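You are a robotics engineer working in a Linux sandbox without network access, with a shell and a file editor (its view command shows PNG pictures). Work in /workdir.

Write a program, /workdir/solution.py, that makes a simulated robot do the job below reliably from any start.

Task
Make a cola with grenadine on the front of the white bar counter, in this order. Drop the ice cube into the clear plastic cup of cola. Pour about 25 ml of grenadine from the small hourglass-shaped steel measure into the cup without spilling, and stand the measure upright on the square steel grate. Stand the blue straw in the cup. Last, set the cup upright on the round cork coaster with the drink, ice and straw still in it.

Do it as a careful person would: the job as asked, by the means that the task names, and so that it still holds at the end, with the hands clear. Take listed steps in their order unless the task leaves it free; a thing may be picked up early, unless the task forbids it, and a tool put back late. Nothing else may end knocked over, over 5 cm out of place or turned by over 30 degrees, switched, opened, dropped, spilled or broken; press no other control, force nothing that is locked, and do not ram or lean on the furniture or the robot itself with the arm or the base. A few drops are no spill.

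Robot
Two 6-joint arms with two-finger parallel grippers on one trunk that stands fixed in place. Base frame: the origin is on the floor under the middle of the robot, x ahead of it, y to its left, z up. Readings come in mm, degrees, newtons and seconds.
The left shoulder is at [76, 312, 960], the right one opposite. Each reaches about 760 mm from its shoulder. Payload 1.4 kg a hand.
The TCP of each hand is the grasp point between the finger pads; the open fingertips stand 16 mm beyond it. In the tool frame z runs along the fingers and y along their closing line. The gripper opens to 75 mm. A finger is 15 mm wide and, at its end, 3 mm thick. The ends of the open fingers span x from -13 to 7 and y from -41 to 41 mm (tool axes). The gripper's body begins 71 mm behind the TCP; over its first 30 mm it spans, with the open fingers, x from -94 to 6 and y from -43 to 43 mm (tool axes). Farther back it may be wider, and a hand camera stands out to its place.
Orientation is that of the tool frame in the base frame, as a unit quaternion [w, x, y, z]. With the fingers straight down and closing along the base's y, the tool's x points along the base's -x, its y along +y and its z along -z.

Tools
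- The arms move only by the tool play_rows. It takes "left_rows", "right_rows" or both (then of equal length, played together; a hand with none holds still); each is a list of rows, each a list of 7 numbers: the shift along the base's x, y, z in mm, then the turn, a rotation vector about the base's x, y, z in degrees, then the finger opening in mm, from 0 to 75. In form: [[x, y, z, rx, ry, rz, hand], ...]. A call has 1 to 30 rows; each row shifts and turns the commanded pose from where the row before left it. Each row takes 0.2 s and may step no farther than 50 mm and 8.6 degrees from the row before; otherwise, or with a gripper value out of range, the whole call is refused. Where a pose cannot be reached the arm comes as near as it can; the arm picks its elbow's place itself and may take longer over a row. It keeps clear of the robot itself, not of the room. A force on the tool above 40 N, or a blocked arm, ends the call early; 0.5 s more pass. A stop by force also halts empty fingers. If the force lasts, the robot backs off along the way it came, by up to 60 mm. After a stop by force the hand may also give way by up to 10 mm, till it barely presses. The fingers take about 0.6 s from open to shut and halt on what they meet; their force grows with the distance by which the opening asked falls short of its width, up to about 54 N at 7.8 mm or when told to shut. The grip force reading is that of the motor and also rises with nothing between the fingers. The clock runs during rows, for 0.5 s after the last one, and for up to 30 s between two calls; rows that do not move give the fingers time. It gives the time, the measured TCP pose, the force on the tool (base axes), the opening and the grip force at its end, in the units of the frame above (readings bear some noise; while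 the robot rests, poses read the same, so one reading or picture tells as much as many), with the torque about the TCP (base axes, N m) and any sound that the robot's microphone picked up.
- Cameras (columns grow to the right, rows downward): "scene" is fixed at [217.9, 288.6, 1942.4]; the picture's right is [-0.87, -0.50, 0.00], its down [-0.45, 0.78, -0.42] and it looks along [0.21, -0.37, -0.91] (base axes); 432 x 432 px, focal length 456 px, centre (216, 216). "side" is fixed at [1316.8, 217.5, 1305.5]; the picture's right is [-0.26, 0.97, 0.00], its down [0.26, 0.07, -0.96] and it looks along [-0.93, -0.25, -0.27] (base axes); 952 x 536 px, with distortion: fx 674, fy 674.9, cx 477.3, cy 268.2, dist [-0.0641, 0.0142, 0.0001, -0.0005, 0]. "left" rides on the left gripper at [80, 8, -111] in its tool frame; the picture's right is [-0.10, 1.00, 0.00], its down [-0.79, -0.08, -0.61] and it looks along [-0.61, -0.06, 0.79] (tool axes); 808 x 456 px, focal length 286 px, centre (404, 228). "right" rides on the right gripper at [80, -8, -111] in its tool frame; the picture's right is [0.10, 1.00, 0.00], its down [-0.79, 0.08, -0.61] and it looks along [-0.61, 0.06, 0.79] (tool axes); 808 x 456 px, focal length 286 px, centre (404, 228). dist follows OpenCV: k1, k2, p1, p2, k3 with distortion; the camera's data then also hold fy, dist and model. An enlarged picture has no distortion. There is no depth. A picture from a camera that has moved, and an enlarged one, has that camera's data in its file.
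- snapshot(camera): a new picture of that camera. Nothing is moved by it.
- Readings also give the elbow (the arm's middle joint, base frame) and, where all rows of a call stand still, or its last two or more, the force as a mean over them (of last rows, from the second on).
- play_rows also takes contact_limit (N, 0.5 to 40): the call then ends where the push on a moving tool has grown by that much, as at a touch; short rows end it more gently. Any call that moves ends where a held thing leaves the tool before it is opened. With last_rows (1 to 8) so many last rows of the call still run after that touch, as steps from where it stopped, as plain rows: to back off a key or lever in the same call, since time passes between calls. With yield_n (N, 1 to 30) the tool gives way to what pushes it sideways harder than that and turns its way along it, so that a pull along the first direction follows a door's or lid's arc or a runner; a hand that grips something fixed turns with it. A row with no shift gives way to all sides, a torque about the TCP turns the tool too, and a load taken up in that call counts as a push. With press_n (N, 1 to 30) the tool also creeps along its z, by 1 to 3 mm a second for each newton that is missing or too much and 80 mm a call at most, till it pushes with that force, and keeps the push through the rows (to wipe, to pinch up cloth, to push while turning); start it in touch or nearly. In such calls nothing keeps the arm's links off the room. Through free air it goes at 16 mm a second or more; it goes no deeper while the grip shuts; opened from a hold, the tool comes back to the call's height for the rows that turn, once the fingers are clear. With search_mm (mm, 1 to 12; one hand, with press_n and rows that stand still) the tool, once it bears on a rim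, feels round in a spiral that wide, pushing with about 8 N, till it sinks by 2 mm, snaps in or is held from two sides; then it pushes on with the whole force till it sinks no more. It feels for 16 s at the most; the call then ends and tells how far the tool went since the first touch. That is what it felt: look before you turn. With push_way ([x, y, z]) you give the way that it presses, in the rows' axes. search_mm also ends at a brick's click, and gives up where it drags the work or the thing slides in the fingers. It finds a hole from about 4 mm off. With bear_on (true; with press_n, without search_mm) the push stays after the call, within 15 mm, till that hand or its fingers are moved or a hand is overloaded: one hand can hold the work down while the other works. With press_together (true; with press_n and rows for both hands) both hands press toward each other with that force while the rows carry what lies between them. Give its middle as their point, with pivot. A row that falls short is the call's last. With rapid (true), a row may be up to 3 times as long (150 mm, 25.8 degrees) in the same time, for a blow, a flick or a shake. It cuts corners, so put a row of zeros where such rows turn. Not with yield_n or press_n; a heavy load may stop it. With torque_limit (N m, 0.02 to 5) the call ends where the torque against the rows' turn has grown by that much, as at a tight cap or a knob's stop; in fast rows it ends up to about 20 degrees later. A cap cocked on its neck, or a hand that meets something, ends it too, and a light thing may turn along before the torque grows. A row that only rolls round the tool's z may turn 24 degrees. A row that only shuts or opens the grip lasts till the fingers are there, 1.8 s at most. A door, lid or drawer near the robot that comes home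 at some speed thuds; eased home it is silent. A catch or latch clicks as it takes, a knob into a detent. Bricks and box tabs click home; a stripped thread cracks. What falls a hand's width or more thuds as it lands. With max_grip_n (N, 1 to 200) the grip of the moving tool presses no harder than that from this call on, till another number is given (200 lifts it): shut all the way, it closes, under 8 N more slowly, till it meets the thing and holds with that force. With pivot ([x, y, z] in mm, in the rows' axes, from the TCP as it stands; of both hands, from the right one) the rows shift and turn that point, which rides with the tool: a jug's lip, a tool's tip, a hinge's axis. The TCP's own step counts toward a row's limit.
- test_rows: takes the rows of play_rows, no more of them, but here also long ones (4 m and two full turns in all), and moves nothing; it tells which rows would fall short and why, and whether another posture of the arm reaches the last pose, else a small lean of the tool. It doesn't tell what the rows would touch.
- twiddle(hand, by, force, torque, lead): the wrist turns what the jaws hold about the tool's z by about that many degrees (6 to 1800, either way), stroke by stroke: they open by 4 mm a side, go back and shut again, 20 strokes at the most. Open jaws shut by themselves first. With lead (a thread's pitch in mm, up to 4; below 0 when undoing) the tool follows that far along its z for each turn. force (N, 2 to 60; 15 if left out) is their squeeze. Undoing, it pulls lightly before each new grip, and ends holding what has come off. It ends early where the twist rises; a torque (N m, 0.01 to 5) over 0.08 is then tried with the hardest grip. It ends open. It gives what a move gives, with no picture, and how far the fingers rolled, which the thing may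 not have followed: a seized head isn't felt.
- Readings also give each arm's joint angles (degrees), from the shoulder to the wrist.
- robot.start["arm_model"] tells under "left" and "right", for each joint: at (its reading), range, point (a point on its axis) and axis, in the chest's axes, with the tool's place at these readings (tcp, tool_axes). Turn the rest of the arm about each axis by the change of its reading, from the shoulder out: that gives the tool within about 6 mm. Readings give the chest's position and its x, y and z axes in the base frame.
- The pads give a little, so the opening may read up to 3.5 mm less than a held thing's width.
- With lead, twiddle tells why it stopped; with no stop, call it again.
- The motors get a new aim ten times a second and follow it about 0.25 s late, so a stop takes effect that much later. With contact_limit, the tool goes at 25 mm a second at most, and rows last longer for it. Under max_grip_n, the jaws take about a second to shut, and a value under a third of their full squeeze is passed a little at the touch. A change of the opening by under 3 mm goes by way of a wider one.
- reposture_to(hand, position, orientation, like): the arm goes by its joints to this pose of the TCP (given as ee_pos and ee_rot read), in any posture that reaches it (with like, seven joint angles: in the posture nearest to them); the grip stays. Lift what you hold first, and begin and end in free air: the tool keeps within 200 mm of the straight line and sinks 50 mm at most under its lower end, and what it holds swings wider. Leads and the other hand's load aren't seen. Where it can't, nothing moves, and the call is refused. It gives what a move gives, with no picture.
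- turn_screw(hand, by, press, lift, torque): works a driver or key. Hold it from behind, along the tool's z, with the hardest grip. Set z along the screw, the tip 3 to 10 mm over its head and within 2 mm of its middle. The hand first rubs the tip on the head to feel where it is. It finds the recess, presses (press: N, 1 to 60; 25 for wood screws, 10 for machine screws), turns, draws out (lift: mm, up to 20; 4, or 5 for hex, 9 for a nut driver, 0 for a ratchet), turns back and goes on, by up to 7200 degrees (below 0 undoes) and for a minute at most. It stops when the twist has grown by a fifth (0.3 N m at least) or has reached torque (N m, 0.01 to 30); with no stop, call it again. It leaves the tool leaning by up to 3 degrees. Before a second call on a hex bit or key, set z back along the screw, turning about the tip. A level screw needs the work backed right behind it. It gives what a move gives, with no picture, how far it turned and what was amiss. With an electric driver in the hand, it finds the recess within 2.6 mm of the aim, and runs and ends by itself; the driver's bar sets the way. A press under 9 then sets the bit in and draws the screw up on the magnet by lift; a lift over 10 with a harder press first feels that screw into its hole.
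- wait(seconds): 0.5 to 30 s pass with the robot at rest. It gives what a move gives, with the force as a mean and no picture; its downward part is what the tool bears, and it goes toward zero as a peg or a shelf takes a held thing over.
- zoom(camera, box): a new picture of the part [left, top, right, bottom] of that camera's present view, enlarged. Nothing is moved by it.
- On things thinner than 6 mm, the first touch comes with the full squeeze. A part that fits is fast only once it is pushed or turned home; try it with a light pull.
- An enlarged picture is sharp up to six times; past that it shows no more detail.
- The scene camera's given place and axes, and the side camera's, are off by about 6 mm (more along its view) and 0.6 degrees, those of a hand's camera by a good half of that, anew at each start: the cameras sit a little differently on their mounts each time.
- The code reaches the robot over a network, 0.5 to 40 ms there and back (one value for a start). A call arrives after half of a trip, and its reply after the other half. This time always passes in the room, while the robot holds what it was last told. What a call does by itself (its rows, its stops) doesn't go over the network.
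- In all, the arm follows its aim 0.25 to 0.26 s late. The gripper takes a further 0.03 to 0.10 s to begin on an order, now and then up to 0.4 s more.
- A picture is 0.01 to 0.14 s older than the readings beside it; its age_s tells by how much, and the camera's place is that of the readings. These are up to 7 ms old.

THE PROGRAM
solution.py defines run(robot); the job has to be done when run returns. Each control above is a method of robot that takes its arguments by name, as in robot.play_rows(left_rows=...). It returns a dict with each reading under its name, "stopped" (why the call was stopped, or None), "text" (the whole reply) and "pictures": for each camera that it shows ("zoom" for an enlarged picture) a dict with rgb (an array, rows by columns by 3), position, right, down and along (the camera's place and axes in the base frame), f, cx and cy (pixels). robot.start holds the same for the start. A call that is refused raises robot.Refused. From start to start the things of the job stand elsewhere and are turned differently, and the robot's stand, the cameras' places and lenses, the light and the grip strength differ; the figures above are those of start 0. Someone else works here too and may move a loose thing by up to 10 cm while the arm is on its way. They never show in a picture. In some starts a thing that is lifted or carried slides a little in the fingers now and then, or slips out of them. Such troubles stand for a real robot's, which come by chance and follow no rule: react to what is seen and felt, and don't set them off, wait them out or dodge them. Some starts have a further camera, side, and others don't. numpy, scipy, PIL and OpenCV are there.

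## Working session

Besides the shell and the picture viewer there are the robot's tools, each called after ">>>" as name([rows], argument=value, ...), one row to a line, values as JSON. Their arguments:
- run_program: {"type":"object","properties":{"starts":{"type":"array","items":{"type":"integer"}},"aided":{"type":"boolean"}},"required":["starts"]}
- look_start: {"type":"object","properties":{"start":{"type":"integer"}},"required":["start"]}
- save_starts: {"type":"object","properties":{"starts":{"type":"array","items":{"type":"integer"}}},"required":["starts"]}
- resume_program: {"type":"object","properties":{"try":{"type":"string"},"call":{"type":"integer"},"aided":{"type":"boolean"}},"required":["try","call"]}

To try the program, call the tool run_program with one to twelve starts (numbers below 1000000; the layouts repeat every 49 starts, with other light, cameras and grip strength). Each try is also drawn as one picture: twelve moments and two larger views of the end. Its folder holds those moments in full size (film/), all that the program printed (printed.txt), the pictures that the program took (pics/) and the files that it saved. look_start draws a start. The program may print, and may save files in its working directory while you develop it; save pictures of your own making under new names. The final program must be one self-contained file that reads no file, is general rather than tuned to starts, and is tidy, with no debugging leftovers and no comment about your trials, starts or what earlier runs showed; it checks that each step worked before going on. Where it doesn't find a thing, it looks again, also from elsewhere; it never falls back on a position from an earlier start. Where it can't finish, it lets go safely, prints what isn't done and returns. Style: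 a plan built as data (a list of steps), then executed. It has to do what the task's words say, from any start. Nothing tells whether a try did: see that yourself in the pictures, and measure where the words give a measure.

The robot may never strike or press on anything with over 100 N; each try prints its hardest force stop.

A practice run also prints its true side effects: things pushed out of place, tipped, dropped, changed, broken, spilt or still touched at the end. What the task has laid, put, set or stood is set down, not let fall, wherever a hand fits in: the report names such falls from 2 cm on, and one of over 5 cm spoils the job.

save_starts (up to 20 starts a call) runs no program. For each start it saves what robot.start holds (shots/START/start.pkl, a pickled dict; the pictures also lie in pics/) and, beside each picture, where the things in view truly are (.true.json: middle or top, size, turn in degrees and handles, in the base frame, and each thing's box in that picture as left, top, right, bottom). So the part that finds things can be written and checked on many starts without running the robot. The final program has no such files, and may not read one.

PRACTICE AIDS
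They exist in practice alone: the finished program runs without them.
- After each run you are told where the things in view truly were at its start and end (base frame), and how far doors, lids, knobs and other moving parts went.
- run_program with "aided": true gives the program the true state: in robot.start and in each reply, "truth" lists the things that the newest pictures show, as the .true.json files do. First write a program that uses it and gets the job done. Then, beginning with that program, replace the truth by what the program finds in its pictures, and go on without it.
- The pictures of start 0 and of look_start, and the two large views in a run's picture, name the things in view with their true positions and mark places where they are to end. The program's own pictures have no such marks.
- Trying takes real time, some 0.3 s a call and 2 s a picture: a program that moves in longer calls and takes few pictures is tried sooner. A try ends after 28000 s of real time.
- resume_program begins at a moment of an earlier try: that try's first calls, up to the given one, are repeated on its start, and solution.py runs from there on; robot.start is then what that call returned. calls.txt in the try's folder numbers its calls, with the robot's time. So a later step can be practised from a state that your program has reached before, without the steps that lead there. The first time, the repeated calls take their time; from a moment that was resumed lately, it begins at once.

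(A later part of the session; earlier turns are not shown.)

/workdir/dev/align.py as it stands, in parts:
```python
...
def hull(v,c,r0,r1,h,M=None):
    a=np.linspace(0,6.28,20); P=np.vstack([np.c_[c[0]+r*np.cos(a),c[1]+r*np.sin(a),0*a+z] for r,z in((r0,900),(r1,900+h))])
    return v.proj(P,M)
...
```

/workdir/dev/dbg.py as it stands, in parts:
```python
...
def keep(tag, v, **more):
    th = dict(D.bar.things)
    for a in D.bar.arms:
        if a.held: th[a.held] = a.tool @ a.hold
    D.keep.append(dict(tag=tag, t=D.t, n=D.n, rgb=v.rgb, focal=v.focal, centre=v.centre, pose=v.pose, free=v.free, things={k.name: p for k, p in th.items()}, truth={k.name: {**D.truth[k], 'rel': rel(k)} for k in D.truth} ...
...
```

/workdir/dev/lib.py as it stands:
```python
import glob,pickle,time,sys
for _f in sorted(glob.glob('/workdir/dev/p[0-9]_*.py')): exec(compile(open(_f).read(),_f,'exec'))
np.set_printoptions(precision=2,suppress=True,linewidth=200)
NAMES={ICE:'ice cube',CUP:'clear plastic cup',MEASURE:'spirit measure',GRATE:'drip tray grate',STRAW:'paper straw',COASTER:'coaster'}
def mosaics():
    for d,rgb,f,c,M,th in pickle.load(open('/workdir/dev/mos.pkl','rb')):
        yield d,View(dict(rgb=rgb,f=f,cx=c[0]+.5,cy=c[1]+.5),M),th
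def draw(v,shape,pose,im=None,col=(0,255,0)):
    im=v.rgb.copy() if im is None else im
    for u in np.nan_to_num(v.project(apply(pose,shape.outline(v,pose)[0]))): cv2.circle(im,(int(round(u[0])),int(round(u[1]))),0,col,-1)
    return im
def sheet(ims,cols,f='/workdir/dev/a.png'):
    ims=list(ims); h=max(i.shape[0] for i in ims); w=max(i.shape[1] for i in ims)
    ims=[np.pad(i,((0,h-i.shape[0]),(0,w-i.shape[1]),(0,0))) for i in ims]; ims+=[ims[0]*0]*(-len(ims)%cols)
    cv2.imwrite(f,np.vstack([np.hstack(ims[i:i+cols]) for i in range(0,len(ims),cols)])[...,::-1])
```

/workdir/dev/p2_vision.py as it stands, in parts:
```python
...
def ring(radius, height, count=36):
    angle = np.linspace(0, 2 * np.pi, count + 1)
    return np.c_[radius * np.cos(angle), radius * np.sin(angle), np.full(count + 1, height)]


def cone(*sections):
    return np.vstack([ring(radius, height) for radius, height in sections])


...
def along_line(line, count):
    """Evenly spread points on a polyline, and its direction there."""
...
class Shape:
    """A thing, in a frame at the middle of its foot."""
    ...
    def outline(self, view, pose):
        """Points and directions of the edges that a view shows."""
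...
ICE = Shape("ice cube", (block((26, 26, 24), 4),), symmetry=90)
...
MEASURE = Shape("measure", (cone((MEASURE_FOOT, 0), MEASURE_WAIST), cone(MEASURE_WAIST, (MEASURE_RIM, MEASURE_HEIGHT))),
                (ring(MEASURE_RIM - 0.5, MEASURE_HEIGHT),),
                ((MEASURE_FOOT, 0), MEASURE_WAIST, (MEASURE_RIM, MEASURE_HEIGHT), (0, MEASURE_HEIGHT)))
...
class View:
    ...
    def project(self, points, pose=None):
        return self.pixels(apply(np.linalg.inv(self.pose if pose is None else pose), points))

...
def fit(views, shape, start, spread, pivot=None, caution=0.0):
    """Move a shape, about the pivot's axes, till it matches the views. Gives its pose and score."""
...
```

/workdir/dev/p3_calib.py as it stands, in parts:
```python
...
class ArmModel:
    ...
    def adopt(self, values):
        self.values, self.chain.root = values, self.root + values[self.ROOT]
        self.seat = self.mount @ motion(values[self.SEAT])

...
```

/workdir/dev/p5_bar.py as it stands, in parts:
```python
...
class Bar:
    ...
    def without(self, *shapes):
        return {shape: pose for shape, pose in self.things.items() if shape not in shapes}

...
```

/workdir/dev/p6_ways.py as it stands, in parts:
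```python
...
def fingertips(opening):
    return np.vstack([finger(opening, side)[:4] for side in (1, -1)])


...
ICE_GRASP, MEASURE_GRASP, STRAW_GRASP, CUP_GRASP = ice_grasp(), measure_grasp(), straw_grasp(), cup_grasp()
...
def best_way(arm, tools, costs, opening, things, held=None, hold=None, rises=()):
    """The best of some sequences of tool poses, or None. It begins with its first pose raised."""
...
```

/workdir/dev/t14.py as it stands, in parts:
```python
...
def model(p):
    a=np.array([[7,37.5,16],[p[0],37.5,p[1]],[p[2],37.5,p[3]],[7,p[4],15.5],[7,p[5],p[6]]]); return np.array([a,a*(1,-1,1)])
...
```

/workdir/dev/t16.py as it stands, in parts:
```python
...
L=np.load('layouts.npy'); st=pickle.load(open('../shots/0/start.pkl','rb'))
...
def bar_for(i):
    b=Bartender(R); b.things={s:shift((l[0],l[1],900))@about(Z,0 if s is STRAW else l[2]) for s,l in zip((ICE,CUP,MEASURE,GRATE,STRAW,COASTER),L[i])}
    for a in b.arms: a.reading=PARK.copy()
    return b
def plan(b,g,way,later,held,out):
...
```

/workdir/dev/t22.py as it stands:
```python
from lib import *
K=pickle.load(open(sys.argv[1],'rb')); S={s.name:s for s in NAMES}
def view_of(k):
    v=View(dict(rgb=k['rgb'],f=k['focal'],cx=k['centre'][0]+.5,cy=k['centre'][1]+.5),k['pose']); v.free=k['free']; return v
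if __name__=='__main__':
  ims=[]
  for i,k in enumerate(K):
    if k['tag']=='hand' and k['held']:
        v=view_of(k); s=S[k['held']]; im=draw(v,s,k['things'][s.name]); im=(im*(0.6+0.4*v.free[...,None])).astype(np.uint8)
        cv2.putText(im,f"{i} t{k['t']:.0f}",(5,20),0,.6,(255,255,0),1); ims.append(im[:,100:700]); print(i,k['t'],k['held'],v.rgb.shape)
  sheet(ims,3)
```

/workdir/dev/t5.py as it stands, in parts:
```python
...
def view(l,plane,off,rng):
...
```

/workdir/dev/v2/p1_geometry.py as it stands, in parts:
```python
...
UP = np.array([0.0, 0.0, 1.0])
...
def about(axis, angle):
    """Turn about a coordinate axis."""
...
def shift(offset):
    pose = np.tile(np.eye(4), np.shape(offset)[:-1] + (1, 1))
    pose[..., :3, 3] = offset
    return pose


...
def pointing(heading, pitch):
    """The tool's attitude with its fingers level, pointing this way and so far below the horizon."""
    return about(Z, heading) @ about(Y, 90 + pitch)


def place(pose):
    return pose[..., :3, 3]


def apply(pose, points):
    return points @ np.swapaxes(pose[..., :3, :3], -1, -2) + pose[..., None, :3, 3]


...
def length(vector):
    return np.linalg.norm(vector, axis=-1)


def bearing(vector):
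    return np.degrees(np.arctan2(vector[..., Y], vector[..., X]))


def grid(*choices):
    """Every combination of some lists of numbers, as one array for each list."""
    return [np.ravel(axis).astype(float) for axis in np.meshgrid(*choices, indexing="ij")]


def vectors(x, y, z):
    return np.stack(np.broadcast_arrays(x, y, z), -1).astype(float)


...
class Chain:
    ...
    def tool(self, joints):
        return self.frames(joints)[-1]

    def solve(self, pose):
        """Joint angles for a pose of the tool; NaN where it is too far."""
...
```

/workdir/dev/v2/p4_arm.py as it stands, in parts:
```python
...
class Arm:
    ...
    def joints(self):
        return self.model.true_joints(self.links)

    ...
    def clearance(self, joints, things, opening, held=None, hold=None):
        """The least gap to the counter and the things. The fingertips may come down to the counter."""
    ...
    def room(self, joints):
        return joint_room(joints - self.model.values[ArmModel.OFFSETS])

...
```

View /workdir/dev/a.png

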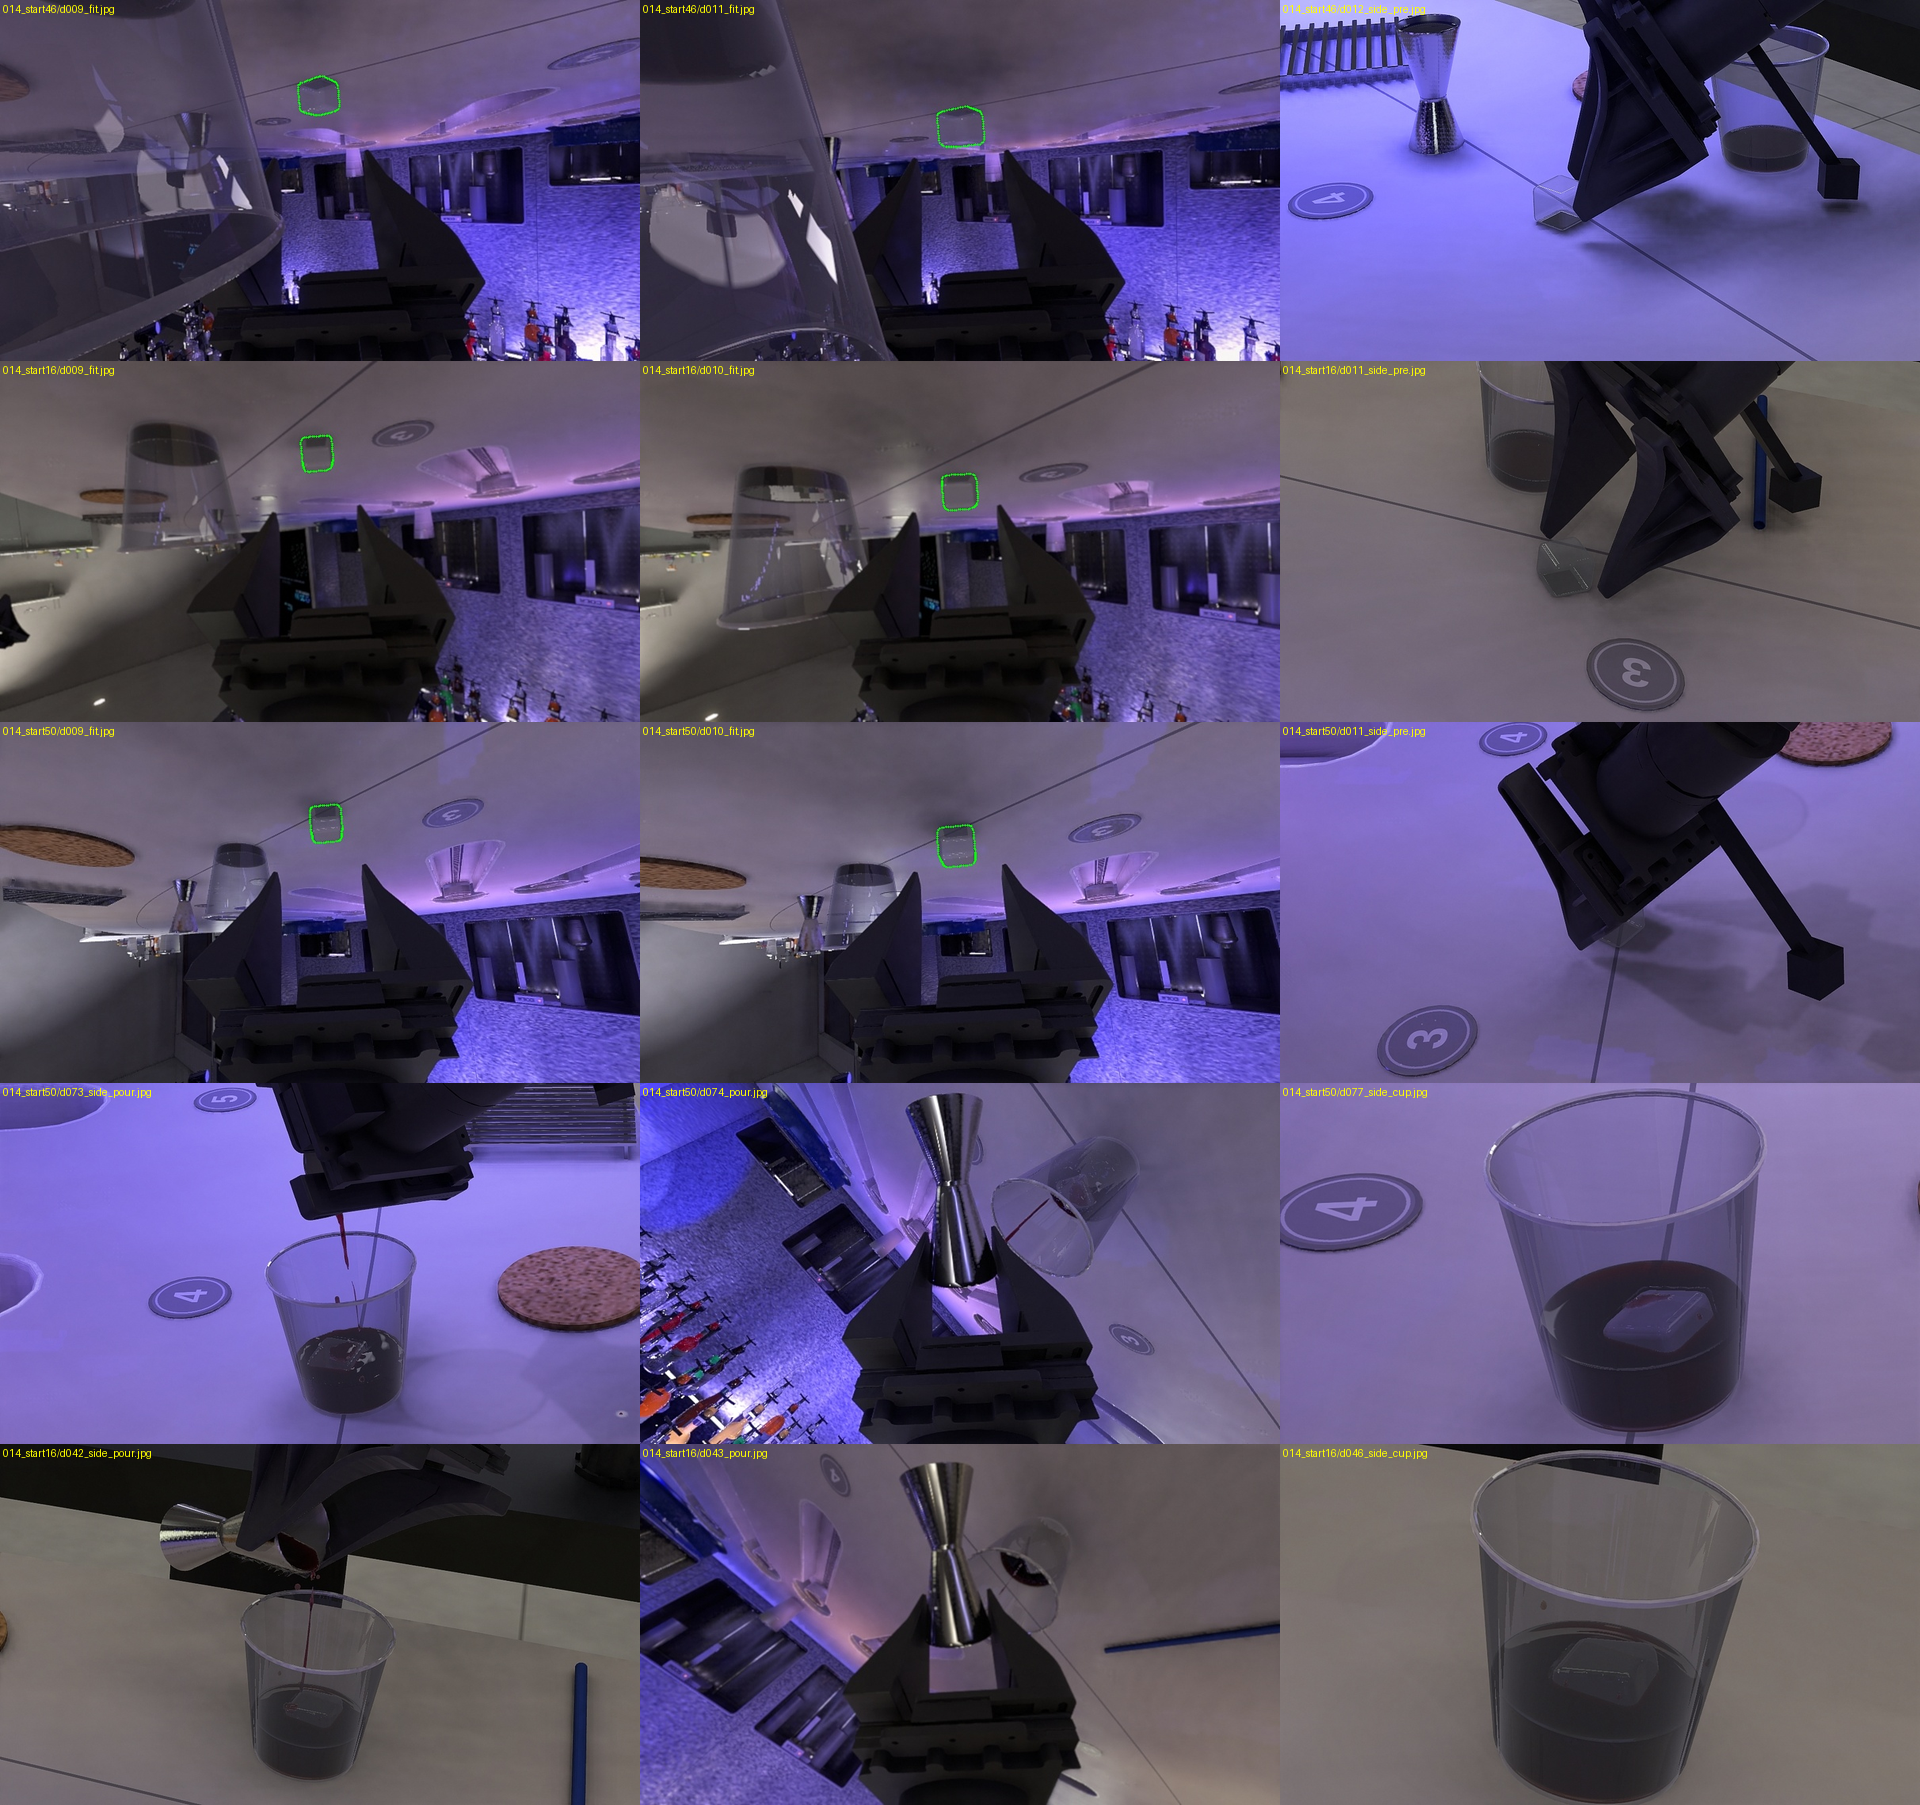

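```bash
cd /workdir/dev; cat > t26.py <<'E'
from t16 import *
roots=np.array([[60,300],[60,-300]])
for n,j in (('ice',0),('cup',1),('measure',2),('grate',3),('straw',4),('coaster',5)):
    r=np.min(length(L[:,j,None,:2]-roots),1); o=np.argsort(-r)[:12]
    print(n,[(int(i),int(r[i])) for i in o])
for i in np.argsort(-np.min(length(L[:,0,None,:2]-roots),1))[:12]:
    d=L[i,0,:2]-roots; k=np.argmin(length(d)); 
    print(i,L[i,0],'r',length(d),'skew',[(round((L[i,0,2]-bearing(x)+45)%90-45)) for x in d],'cup',L[i,1,:2],'meas',L[i,2,:2])
print(st['arm_model']['left'])
E
python t26.py
```

```text
ice [(39, 753), (24, 723), (46, 704), (33, 701), (34, 654), (16, 650), (36, 648), (38, 645), (28, 643), (19, 639), (13, 629), (45, 623)]
cup [(1, 625), (11, 621), (31, 607), (43, 603), (7, 598), (24, 594), (26, 590), (23, 588), (9, 579), (39, 573), (17, 571), (40, 570)]
measure [(30, 695), (41, 690), (46, 688), (34, 671), (36, 666), (48, 656), (24, 655), (16, 654), (40, 646), (19, 645), (20, 644), (7, 638)]
grate [(33, 771), (34, 714), (46, 640), (39, 634), (36, 633), (18, 624), (8, 593), (24, 587), (14, 580), (19, 578), (42, 565), (41, 563)]
straw [(34, 542), (33, 533), (41, 533), (39, 526), (24, 520), (46, 520), (48, 520), (38, 487), (1, 475), (36, 470), (16, 470), (30, 470)]
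coaster [(20, 566), (1, 547), (15, 546), (41, 546), (33, 541), (48, 540), (19, 534), (47, 531), (24, 530), (22, 529), (46, 527), (32, 526)]
39 [ 756.  -11. -158.] r [762.32 753.62] skew [-44, -1] cup [553.   7.] meas [ 643. -158.]
24 [744.  63.  98.] r [723.9  774.35] skew [27, -20] cup [641. 174.] meas [648. -11.]
46 [720.  53.  13.] r [704.7  748.47] skew [34, -15] cup [563.  64.] meas [ 720. -104.]
33 [ 753.  192. -150.] r [701.37 849.89] skew [39, -5] cup [554. 241.] meas [620.  68.]
34 [714. 330. -76.] r [654.69 908.08] skew [11, -30] cup [524. 298.] meas [730. 250.]
16 [695. 161. 125.] r [650.04 784.69] skew [-43, -1] cup [592. 124.] meas [ 714. -299.]
36 [707. 256. -80.] r [648.49 853.08] skew [14, -31] cup [523.  33.] meas [ 712. -160.]
38 [668. -83.  63.] r [718.58 645.56] skew [5, 43] cup [555. -76.] meas [ 695. -259.]
28 [641. -23. 162.] r [664.75 643.65] skew [11, -43] cup [440. -22.] meas [ 610. -236.]
19 [629.  -9. -41.] r [647.49 639.09] skew [-12, 22] cup [498.  13.] meas [ 692. -170.]
13 [659. 107. -80.] r [629.33 724.19] skew [28, -24] cup [557. -67.] meas [ 652. -285.]
45 [632.  53.  46.] r [623.05 672.16] skew [-21, 14] cup [568. -84.] meas [ 452. -345.]
{'at': [-36.17, 1.36, 0.0, 90.75, 87.51, 89.67, -36.1], 'range': [[-148.0, 173.0], [-88.0, 118.0], [0.0, 0.0], [2.0, 175.0], [-88.0, 88.0], [2.0, 178.0], [-118.0, 118.0]], 'point': [[60.0, 300.0, -40.9], [76.2, 311.8, 0.0], [76.2, 311.8, 0.0], [81.2, 315.5, 263.9], [280.6, 461.3, 314.9], [312.9, 484.9, 241.2], [281.3, 461.6, 205.6]], 'axis': [[0.0, 0.0, -1.0], [-0.5902, 0.8073, 0.0], [0.0, 0.0, 0.0], [-0.5902, 0.8073, 0.0], [-0.5902, 0.8073, 0.0], [0.8073, 0.5902, 0.0067], [-0.0088, 0.0007, 1.0]], 'slides': [False, False, False, False, False, False, False], 'tcp': [238.5, 461.4, 74.2], 'tool_axes': [[-1.0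, -0.0011, -0.0088], [-0.0011, 1.0, -0.0007], [0.0088, -0.0007, -1.0]]}
```

```bash
cd /workdir/dev; cat > t27.py <<'E'
from t16 import *
b=bar_for(0); arm=b.arms[0]; arm.model.adopt(arm.model.USUAL)
opening=48
for cant in (0,20,-20,30,-30,40,-40,50,-50,60,-60):
  for over in (4,10):   # how far the tip passes the cube's middle
    best=(0,)
    pitch,low=grid(range(18,46,2),(2,4,6,8,10,12,14))
    tools=about(X,cant)@pointing(0,pitch)
    tips=apply(tools,fingertips(opening)); tip=apply(tools,np.array([[1,0,16.]]))[:,0]
    tools[:,:3,3]=vectors(over-tip[:,0],-tip[:,1],low-tips[...,Z].min(1))
    tipz=apply(tools,np.array([[1,0,16.]]))[:,0,2]
    for r in range(670,790,3):
        found=None
        for h in range(-45,46,5):
            T=shift((60+r,300,900))@about(Z,h)@tools; q=arm.chain.solve(T); ok=(arm.room(q)>0.5)&(tipz<19)
            if ok.any():
                g=arm.clearance(np.nan_to_num(q),{},opening); ok&=g>1
                if ok.any(): k=np.flatnonzero(ok)[np.argmin(tipz[ok])]; found=(r,h,pitch[k],low[k],round(tipz[k],1),np.round(q[k]).tolist())
        if not found: break
        best=found
    print(cant,over,best)
E
python t27.py
```

```text
0 4 (697, 5, np.float64(34.0), np.float64(8.0), np.float64(13.0), [1.0, 68.0, 28.0, 28.0, 95.0, 3.0])
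0 10 (691, 5, np.float64(34.0), np.float64(8.0), np.float64(13.0), [1.0, 68.0, 28.0, 28.0, 95.0, 3.0])
20 4 (715, -10, np.float64(32.0), np.float64(2.0), np.float64(16.0), [2.0, 70.0, 27.0, 23.0, 94.0, -21.0])
20 10 (712, -20, np.float64(32.0), np.float64(2.0), np.float64(16.0), [0.0, 70.0, 27.0, 23.0, 83.0, -27.0])
-20 4 (709, 25, np.float64(34.0), np.float64(2.0), np.float64(15.9), [1.0, 68.0, 29.0, 25.0, 101.0, 31.0])
-20 10 (703, 30, np.float64(34.0), np.float64(2.0), np.float64(15.9), [2.0, 69.0, 27.0, 27.0, 106.0, 34.0])
30 4 (0,)
30 10 (0,)
-30 4 (0,)
-30 10 (0,)
40 4 (0,)
40 10 (0,)
-40 4 (0,)
-40 10 (0,)
50 4 (0,)
50 10 (0,)
-50 4 (0,)
-50 10 (0,)
60 4 (0,)
60 10 (0,)
-60 4 (0,)
-60 10 (0,)
```

```bash
cd /workdir/dev; sed -i 's/^opening=48/opening=34/; s/tipz<19/tipz<22/' t27.py; python t27.py | sed 's/np.float64//g'
```

```text
0 4 (703, 5, (32.0), (14.0), (19.1), [1.0, 68.0, 29.0, 26.0, 95.0, 3.0])
0 10 (697, 5, (32.0), (14.0), (19.1), [1.0, 68.0, 29.0, 26.0, 95.0, 3.0])
20 4 (721, -10, (30.0), (10.0), (21.7), [2.0, 70.0, 27.0, 21.0, 93.0, -21.0])
20 10 (715, -10, (30.0), (10.0), (21.7), [2.0, 70.0, 27.0, 21.0, 93.0, -21.0])
-20 4 (715, 25, (32.0), (10.0), (21.6), [1.0, 69.0, 27.0, 24.0, 102.0, 30.0])
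-20 10 (709, 25, (32.0), (10.0), (21.6), [1.0, 69.0, 28.0, 24.0, 102.0, 30.0])
30 4 (733, -20, (30.0), (4.0), (18.5), [2.0, 71.0, 30.0, 15.0, 88.0, -35.0])
30 10 (730, -25, (30.0), (4.0), (18.5), [1.0, 72.0, 27.0, 17.0, 82.0, -37.0])
-30 4 (724, 30, (34.0), (4.0), (18.3), [0.0, 70.0, 28.0, 21.0, 100.0, 40.0])
-30 10 (718, 35, (34.0), (4.0), (18.3), [1.0, 70.0, 28.0, 22.0, 105.0, 43.0])
40 4 (748, -25, (30.0), (2.0), (18.8), [2.0, 74.0, 27.0, 12.0, 88.0, -45.0])
40 10 (742, -25, (30.0), (2.0), (18.8), [2.0, 74.0, 28.0, 11.0, 88.0, -45.0])
-40 4 (739, 40, (34.0), (2.0), (18.7), [1.0, 71.0, 30.0, 16.0, 106.0, 53.0])
-40 10 (736, 40, (34.0), (2.0), (18.7), [1.0, 73.0, 27.0, 17.0, 105.0, 53.0])
50 4 (763, -30, (28.0), (2.0), (20.7), [1.0, 75.0, 30.0, 3.0, 84.0, -55.0])
50 10 (760, -35, (28.0), (2.0), (20.7), [0.0, 76.0, 28.0, 4.0, 78.0, -57.0])
-50 4 (757, 45, (34.0), (2.0), (20.5), [1.0, 75.0, 27.0, 10.0, 107.0, 62.0])
-50 10 (751, 45, (36.0), (2.0), (20.4), [0.0, 75.0, 26.0, 12.0, 105.0, 62.0])
60 4 (760, -45, (44.0), (2.0), (21.5), [3.0, 74.0, 31.0, 5.0, 88.0, -68.0])
60 10 (757, -45, (44.0), (2.0), (21.5), [3.0, 75.0, 28.0, 7.0, 88.0, -68.0])
-60 4 (760, 45, (44.0), (2.0), (21.5), [-3.0, 74.0, 31.0, 5.0, 92.0, 68.0])
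-60 10 (757, 45, (44.0), (2.0), (21.5), [-3.0, 75.0, 28.0, 7.0, 92.0, 68.0])
```

```bash
cd /workdir/dev; cat > t28.py <<'E'
from t16 import *
def way_to_drag(self, arm, far):
    heading, pitch, roll, aside = grid(range(-30, 31, 10), (18, 23, 28, 34), range(-90, 91, 15), range(-40, 41, 20))
    cube = place(self.things[ICE]); out = bearing(cube - arm.chain.root)
    tools = pointing(out + heading, pitch) @ about(Z, roll)
    tips = apply(tools, np.array([[1.0, 0, 15]]))[:, 0]
    low = apply(tools, fingertips(0)[[0,1,2,3,4,5,6,7]])[..., Z].min(1)
    tools[:, :3, 3] = cube + apply(about(Z, out), np.array([[3.0, 0, 0]]))[0] - tips * (1, 1, 0) + vectors(0, 0, ICE.height - low)
    pull = apply(about(Z, out + aside), np.array([[-far, 0.0, 0]]))
    seq = shift(pull * np.array([0, 0.33, 0.67, 1])[:, None]) @ tools[:, None]
    return best_way(arm, seq, 0.1*np.abs(aside)+0.2*(34-pitch), 0, self.without(ICE), rises=(20,))
for i in (39,24,46,33):
    b=bar_for(i)
    for arm in b.arms:
        for far in (30,50,70,90):
            w=way_to_drag(b,arm,far)
            if w:
                old=b.things[ICE]; b.things[ICE]=shift(place(arm.chain.tool(w.joints[-1]))-place(arm.chain.tool(w.joints[1])))@old
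                out=[]; plan(b,ICE_GRASP,b.way_to_drop_ice,None,None,out)
                print(i,arm.side,far,'%.1f'%w.cost,np.round(w.joints[1]),place(b.things[ICE]),out); b.things[ICE]=old
E
python t28.py
```

```text
39 left 30 13.6 [  20.   75.   33.    4.   57. -102.] [734.45   9.87 900.  ] ['FAILpick']
39 left 50 15.9 [  20.   75.   33.    4.   57. -102.] [720.08  23.78 900.  ] ['ic:l31/19+34', '>8']
39 left 70 15.8 [  20.   75.   33.    4.   57. -102.] [725.39  51.95 900.  ] ['ic:l31/14+34', '>8']
39 left 90 15.8 [  20.   75.   33.    4.   57. -102.] [716.65  69.94 900.  ] ['ic:l33/21+19', '>7']
39 right 30 18.6 [ 21.  69.  41.   5.  70. -99.] [726.03 -12.34 900.  ] ['FAILpick']
24 left 30 14.7 [ 24.  66.  38.  13. 122.  60.] [714.    62.53 900.  ] ['ic:l33/22+15', '>8']
24 left 50 16.8 [ 24.  66.  38.  13. 122.  60.] [694.01  62.22 900.  ] ['ic:l36/20+4', '>10']
24 left 70 17.6 [ 21.  64.  40.  20.  83. -95.] [677.85  85.91 900.  ] ['ic:l36/15+6', '>8']
24 left 90 17.6 [ 21.  64.  40.  20.  83. -95.] [658.96  92.45 900.  ] ['ic:l35/9+12', '>8']
46 left 30 9.4 [ 18.  61.  43.  16.  70. -41.] [705.23  79.11 900.  ] ['ic:l35/21+10', '>8']
46 left 50 9.4 [ 18.  61.  43.  16.  70. -41.] [695.39  96.52 900.  ] ['ic:l39/13+10', '>8']
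46 left 70 9.0 [ 18.  61.  43.  16.  70. -41.] [685.54 113.93 900.  ] ['ic:l39/9+10', '>8']
46 left 90 9.6 [ 18.  61.  43.  16.  70. -41.] [675.7  131.34 900.  ] ['ic:l45/2+10', '>8']
33 left 30 1.9 [ 5. 63. 39. 22. 87. 58.] [723.36 196.62 900.  ] ['ic:l36/12+6', '>7']
33 left 50 2.2 [ 13.  60.  46.  18.  94. -73.] [703.6  199.69 900.  ] ['ic:l40/11+3', '>8']
33 left 70 5.9 [ 13.  58.  52.  14.  94. -87.] [684.32 178.46 900.  ] ['ic:l46/14+3', '>8']
33 left 90 9.3 [ 11.  57.  52.  11. 109.  56.] [675.98 145.44 900.  ] ['ic:l39/13+10', '>8']
```

```bash
cd /workdir/dev; rm -f a.png; cat > t29.py <<'E'
from t22 import *
ims=[]
for f in sys.argv[1:]:
  K=pickle.load(open(f,'rb'))
  for i,k in enumerate(K):
    if k['tag']=='hand' and 'measure' in k['things'] and not k['held']:
        v=view_of(k); p=k['things']['measure']
        if length(place(p)-place(v.pose))>260: continue
        p,sc=fit([v],MEASURE,p,(3,3,1,0,0,0)); u=v.project(place(p)[None]+UP*44)[0]
        if not np.isfinite(u).all() or abs(u[0]-404)>100: continue
        im=cv2.resize(np.clip(v.rgb*1.4,0,255).astype(np.uint8),None,fx=2,fy=2,interpolation=cv2.INTER_CUBIC)
        for q in np.nan_to_num(v.project(apply(p,MEASURE.outline(v,p)[0])))[::2]: cv2.circle(im,(int(q[0]*2+1),int(q[1]*2+1)),1,(0,255,0),-1)
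        x,y=int(u[0]*2),int(max(u[1]*2,240)); im=im[y-240:y+240,x-130:x+130].copy(); cv2.putText(im,f"{i} {sc:.2f}",(5,20),0,.6,(255,255,0),1); ims.append(im)
sheet(ims[:21],7)
E
python t29.py ../runs/014_start50/keep.pkl ../runs/014_start16/keep.pkl
```

```text
(no output)
```

View /workdir/dev/a.png

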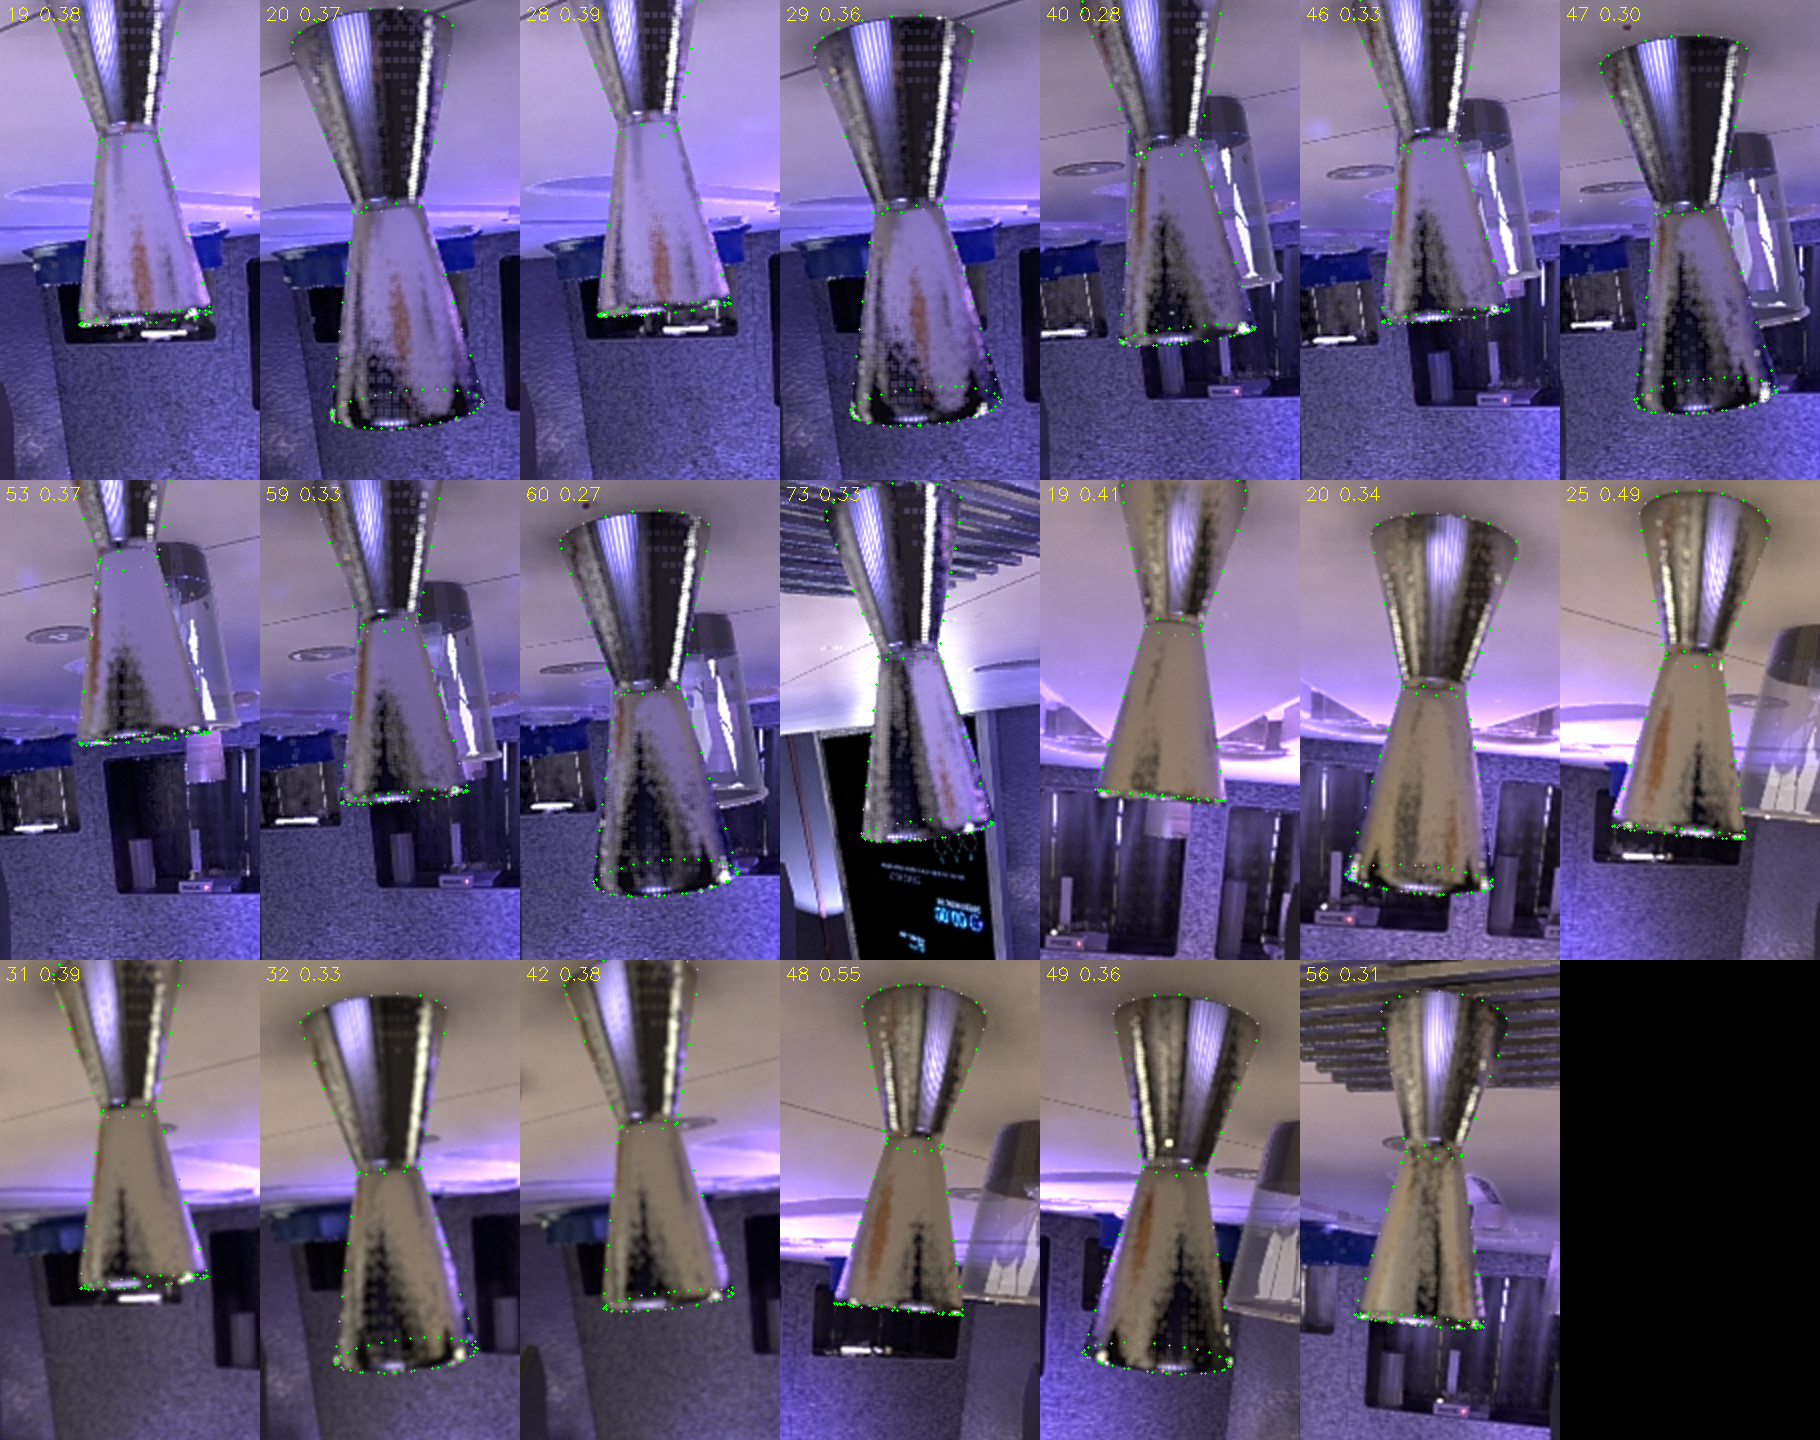

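```bash
cd /workdir/dev; cat > t30.py <<'E'
from t22 import *
data=[]
for f in glob.glob('../runs/01[34]_*/keep.pkl'):
  K=pickle.load(open(f,'rb'))
  for i,k in enumerate(K):
    if k['tag'] in('hand','scene') and 'measure' in k['things']:
        v=view_of(k); p=k['things']['measure']; u=v.project(place(p)[None]+UP*44)[0]
        if k['tag']=='hand' and (length(place(p)-place(v.pose))>260 or not np.isfinite(u).all() or abs(u[0]-404)>100): continue
        if k['tag']=='scene' and (not np.isfinite(u).all() or np.abs(u-216).max()>30): continue
        data.append((('held' if k.get('held') else k['tag'])+('G' if 905<p[2,3]<920 and not k.get('held') else ''),v,p,k['truth']['measure']['rel']))
def make(waist=(9,36),foot=19,rim=21.7,hide=True):
    class Sh(Shape):
        def outline(self, view, pose):
            if not hide: return Shape.outline(self,view,pose)
            eye=place(np.linalg.inv(pose)@view.pose)
            lines=[l for l in self.lines if eye[Z]>l[:,Z].max()+40]; hulls=[]; parts=[along_line(l,50) for l in lines]
            for solid in sorted(self.solids,key=lambda s:length(s.mean(0)-eye)):
                pixels=np.nan_to_num(view.project(apply(pose,solid))).astype(np.float32); hull=cv2.convexHull(pixels,returnPoints=False).ravel()
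                pts,d=along_line(solid[np.r_[hull,hull[0]]],70); px=np.nan_to_num(view.project(apply(pose,pts)))
                ok=np.array([all(cv2.pointPolygonTest(h,tuple(map(float,q)),False)<0 for h in hulls) for q in px]); hulls.append(pixels[hull])
                parts.append((pts[ok],d[ok]))
            return [np.vstack(p) for p in zip(*parts)]
    return Sh('m',(cone((foot,0),waist),cone(waist,(rim,88))),(ring(rim-.5,88),))
def test(s,null=False):
    out={}
    for tag,v,p,rel in data:
        if null:
            if tag=='held': continue
            ray=place(p)-place(v.pose); side=np.cross(ray,UP); side/=length(side)
            for d in (-55,55): out.setdefault(tag,[]).append(fit([v],s,shift(side*d)@p,(3,3,0,0,0,0))[1])
        else: out.setdefault(tag,[]).append(fit([v],s,p,(3,3,1,0,0,0) if tag!='held' else (3,3,3,3,3,0))[1])
    return {k:np.round([min(x),np.mean(x),max(x)],2).tolist() for k,x in out.items()}
for kw in (dict(hide=False),{},dict(waist=(9,35)),dict(waist=(8.5,35)),dict(waist=(8.5,34.5),foot=18.5),dict(waist=(8.5,35),foot=18.5,rim=21.2),dict(waist=(8,35),foot=19.5)):
    print(kw,test(make(**kw)))
print('null old',test(make(hide=False),True)); print('null new',test(make(),True))
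E
python t30.py
```

```text
Traceback (most recent call last):
  File "/workdir/dev/t30.py", line 1, in <module>
    from t22 import *
  File "/workdir/dev/t22.py", line 2, in <module>
    K=pickle.load(open(sys.argv[1],'rb')); S={s.name:s for s in NAMES}
                       ~~~~~~~~^^^
IndexError: list index out of range
```

```bash
cd /workdir/dev; sed -i "s/^K=pickle.load(open(sys.argv\[1\],'rb')); S=/S=/; s/^  ims=\[\]$/  ims=[]; K=pickle.load(open(sys.argv[1],'rb'))/" t22.py; time python t30.py
```

```text
{'hide': False} {'scene': [0.05, 0.62, 0.77], 'hand': [0.27, 0.37, 0.55], 'held': [0.32, 0.39, 0.47], 'handG': [0.31, 0.32, 0.33], 'sceneG': [0.47, 0.52, 0.6]}
{} {'scene': [0.12, 0.73, 0.83], 'hand': [0.37, 0.48, 0.59], 'held': [0.4, 0.52, 0.67], 'handG': [0.39, 0.41, 0.42], 'sceneG': [0.5, 0.58, 0.64]}
{'waist': (9, 35)} {'scene': [0.06, 0.72, 0.84], 'hand': [0.38, 0.48, 0.59], 'held': [0.42, 0.53, 0.65], 'handG': [0.38, 0.4, 0.42], 'sceneG': [0.49, 0.58, 0.64]}
{'waist': (8.5, 35)} {'scene': [0.06, 0.73, 0.83], 'hand': [0.39, 0.5, 0.62], 'held': [0.43, 0.54, 0.68], 'handG': [0.39, 0.42, 0.45], 'sceneG': [0.5, 0.58, 0.64]}
{'waist': (8.5, 34.5), 'foot': 18.5} {'scene': [0.06, 0.72, 0.83], 'hand': [0.39, 0.48, 0.6], 'held': [0.43, 0.54, 0.68], 'handG': [0.4, 0.42, 0.45], 'sceneG': [0.48, 0.56, 0.63]}
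{'waist': (8.5, 35), 'foot': 18.5, 'rim': 21.2} {'scene': [0.06, 0.72, 0.85], 'hand': [0.37, 0.49, 0.61], 'held': [0.42, 0.53, 0.68], 'handG': [0.4, 0.43, 0.45], 'sceneG': [0.51, 0.59, 0.64]}
{'waist': (8, 35), 'foot': 19.5} {'scene': [0.06, 0.73, 0.85], 'hand': [0.4, 0.49, 0.63], 'held': [0.44, 0.53, 0.67], 'handG': [0.38, 0.41, 0.43], 'sceneG': [0.5, 0.58, 0.63]}
null old {'scene': [0.0, 0.08, 0.37], 'hand': [-0.19, 0.05, 0.39], 'handG': [-0.08, 0.0, 0.07], 'sceneG': [0.05, 0.09, 0.16]}
null new {'scene': [0.0, 0.08, 0.19], 'hand': [-0.12, 0.03, 0.16], 'handG': [-0.01, 0.01, 0.03], 'sceneG': [0.06, 0.1, 0.15]}
real	0m40.198s
user	0m40.607s
sys	0m1.931s
```

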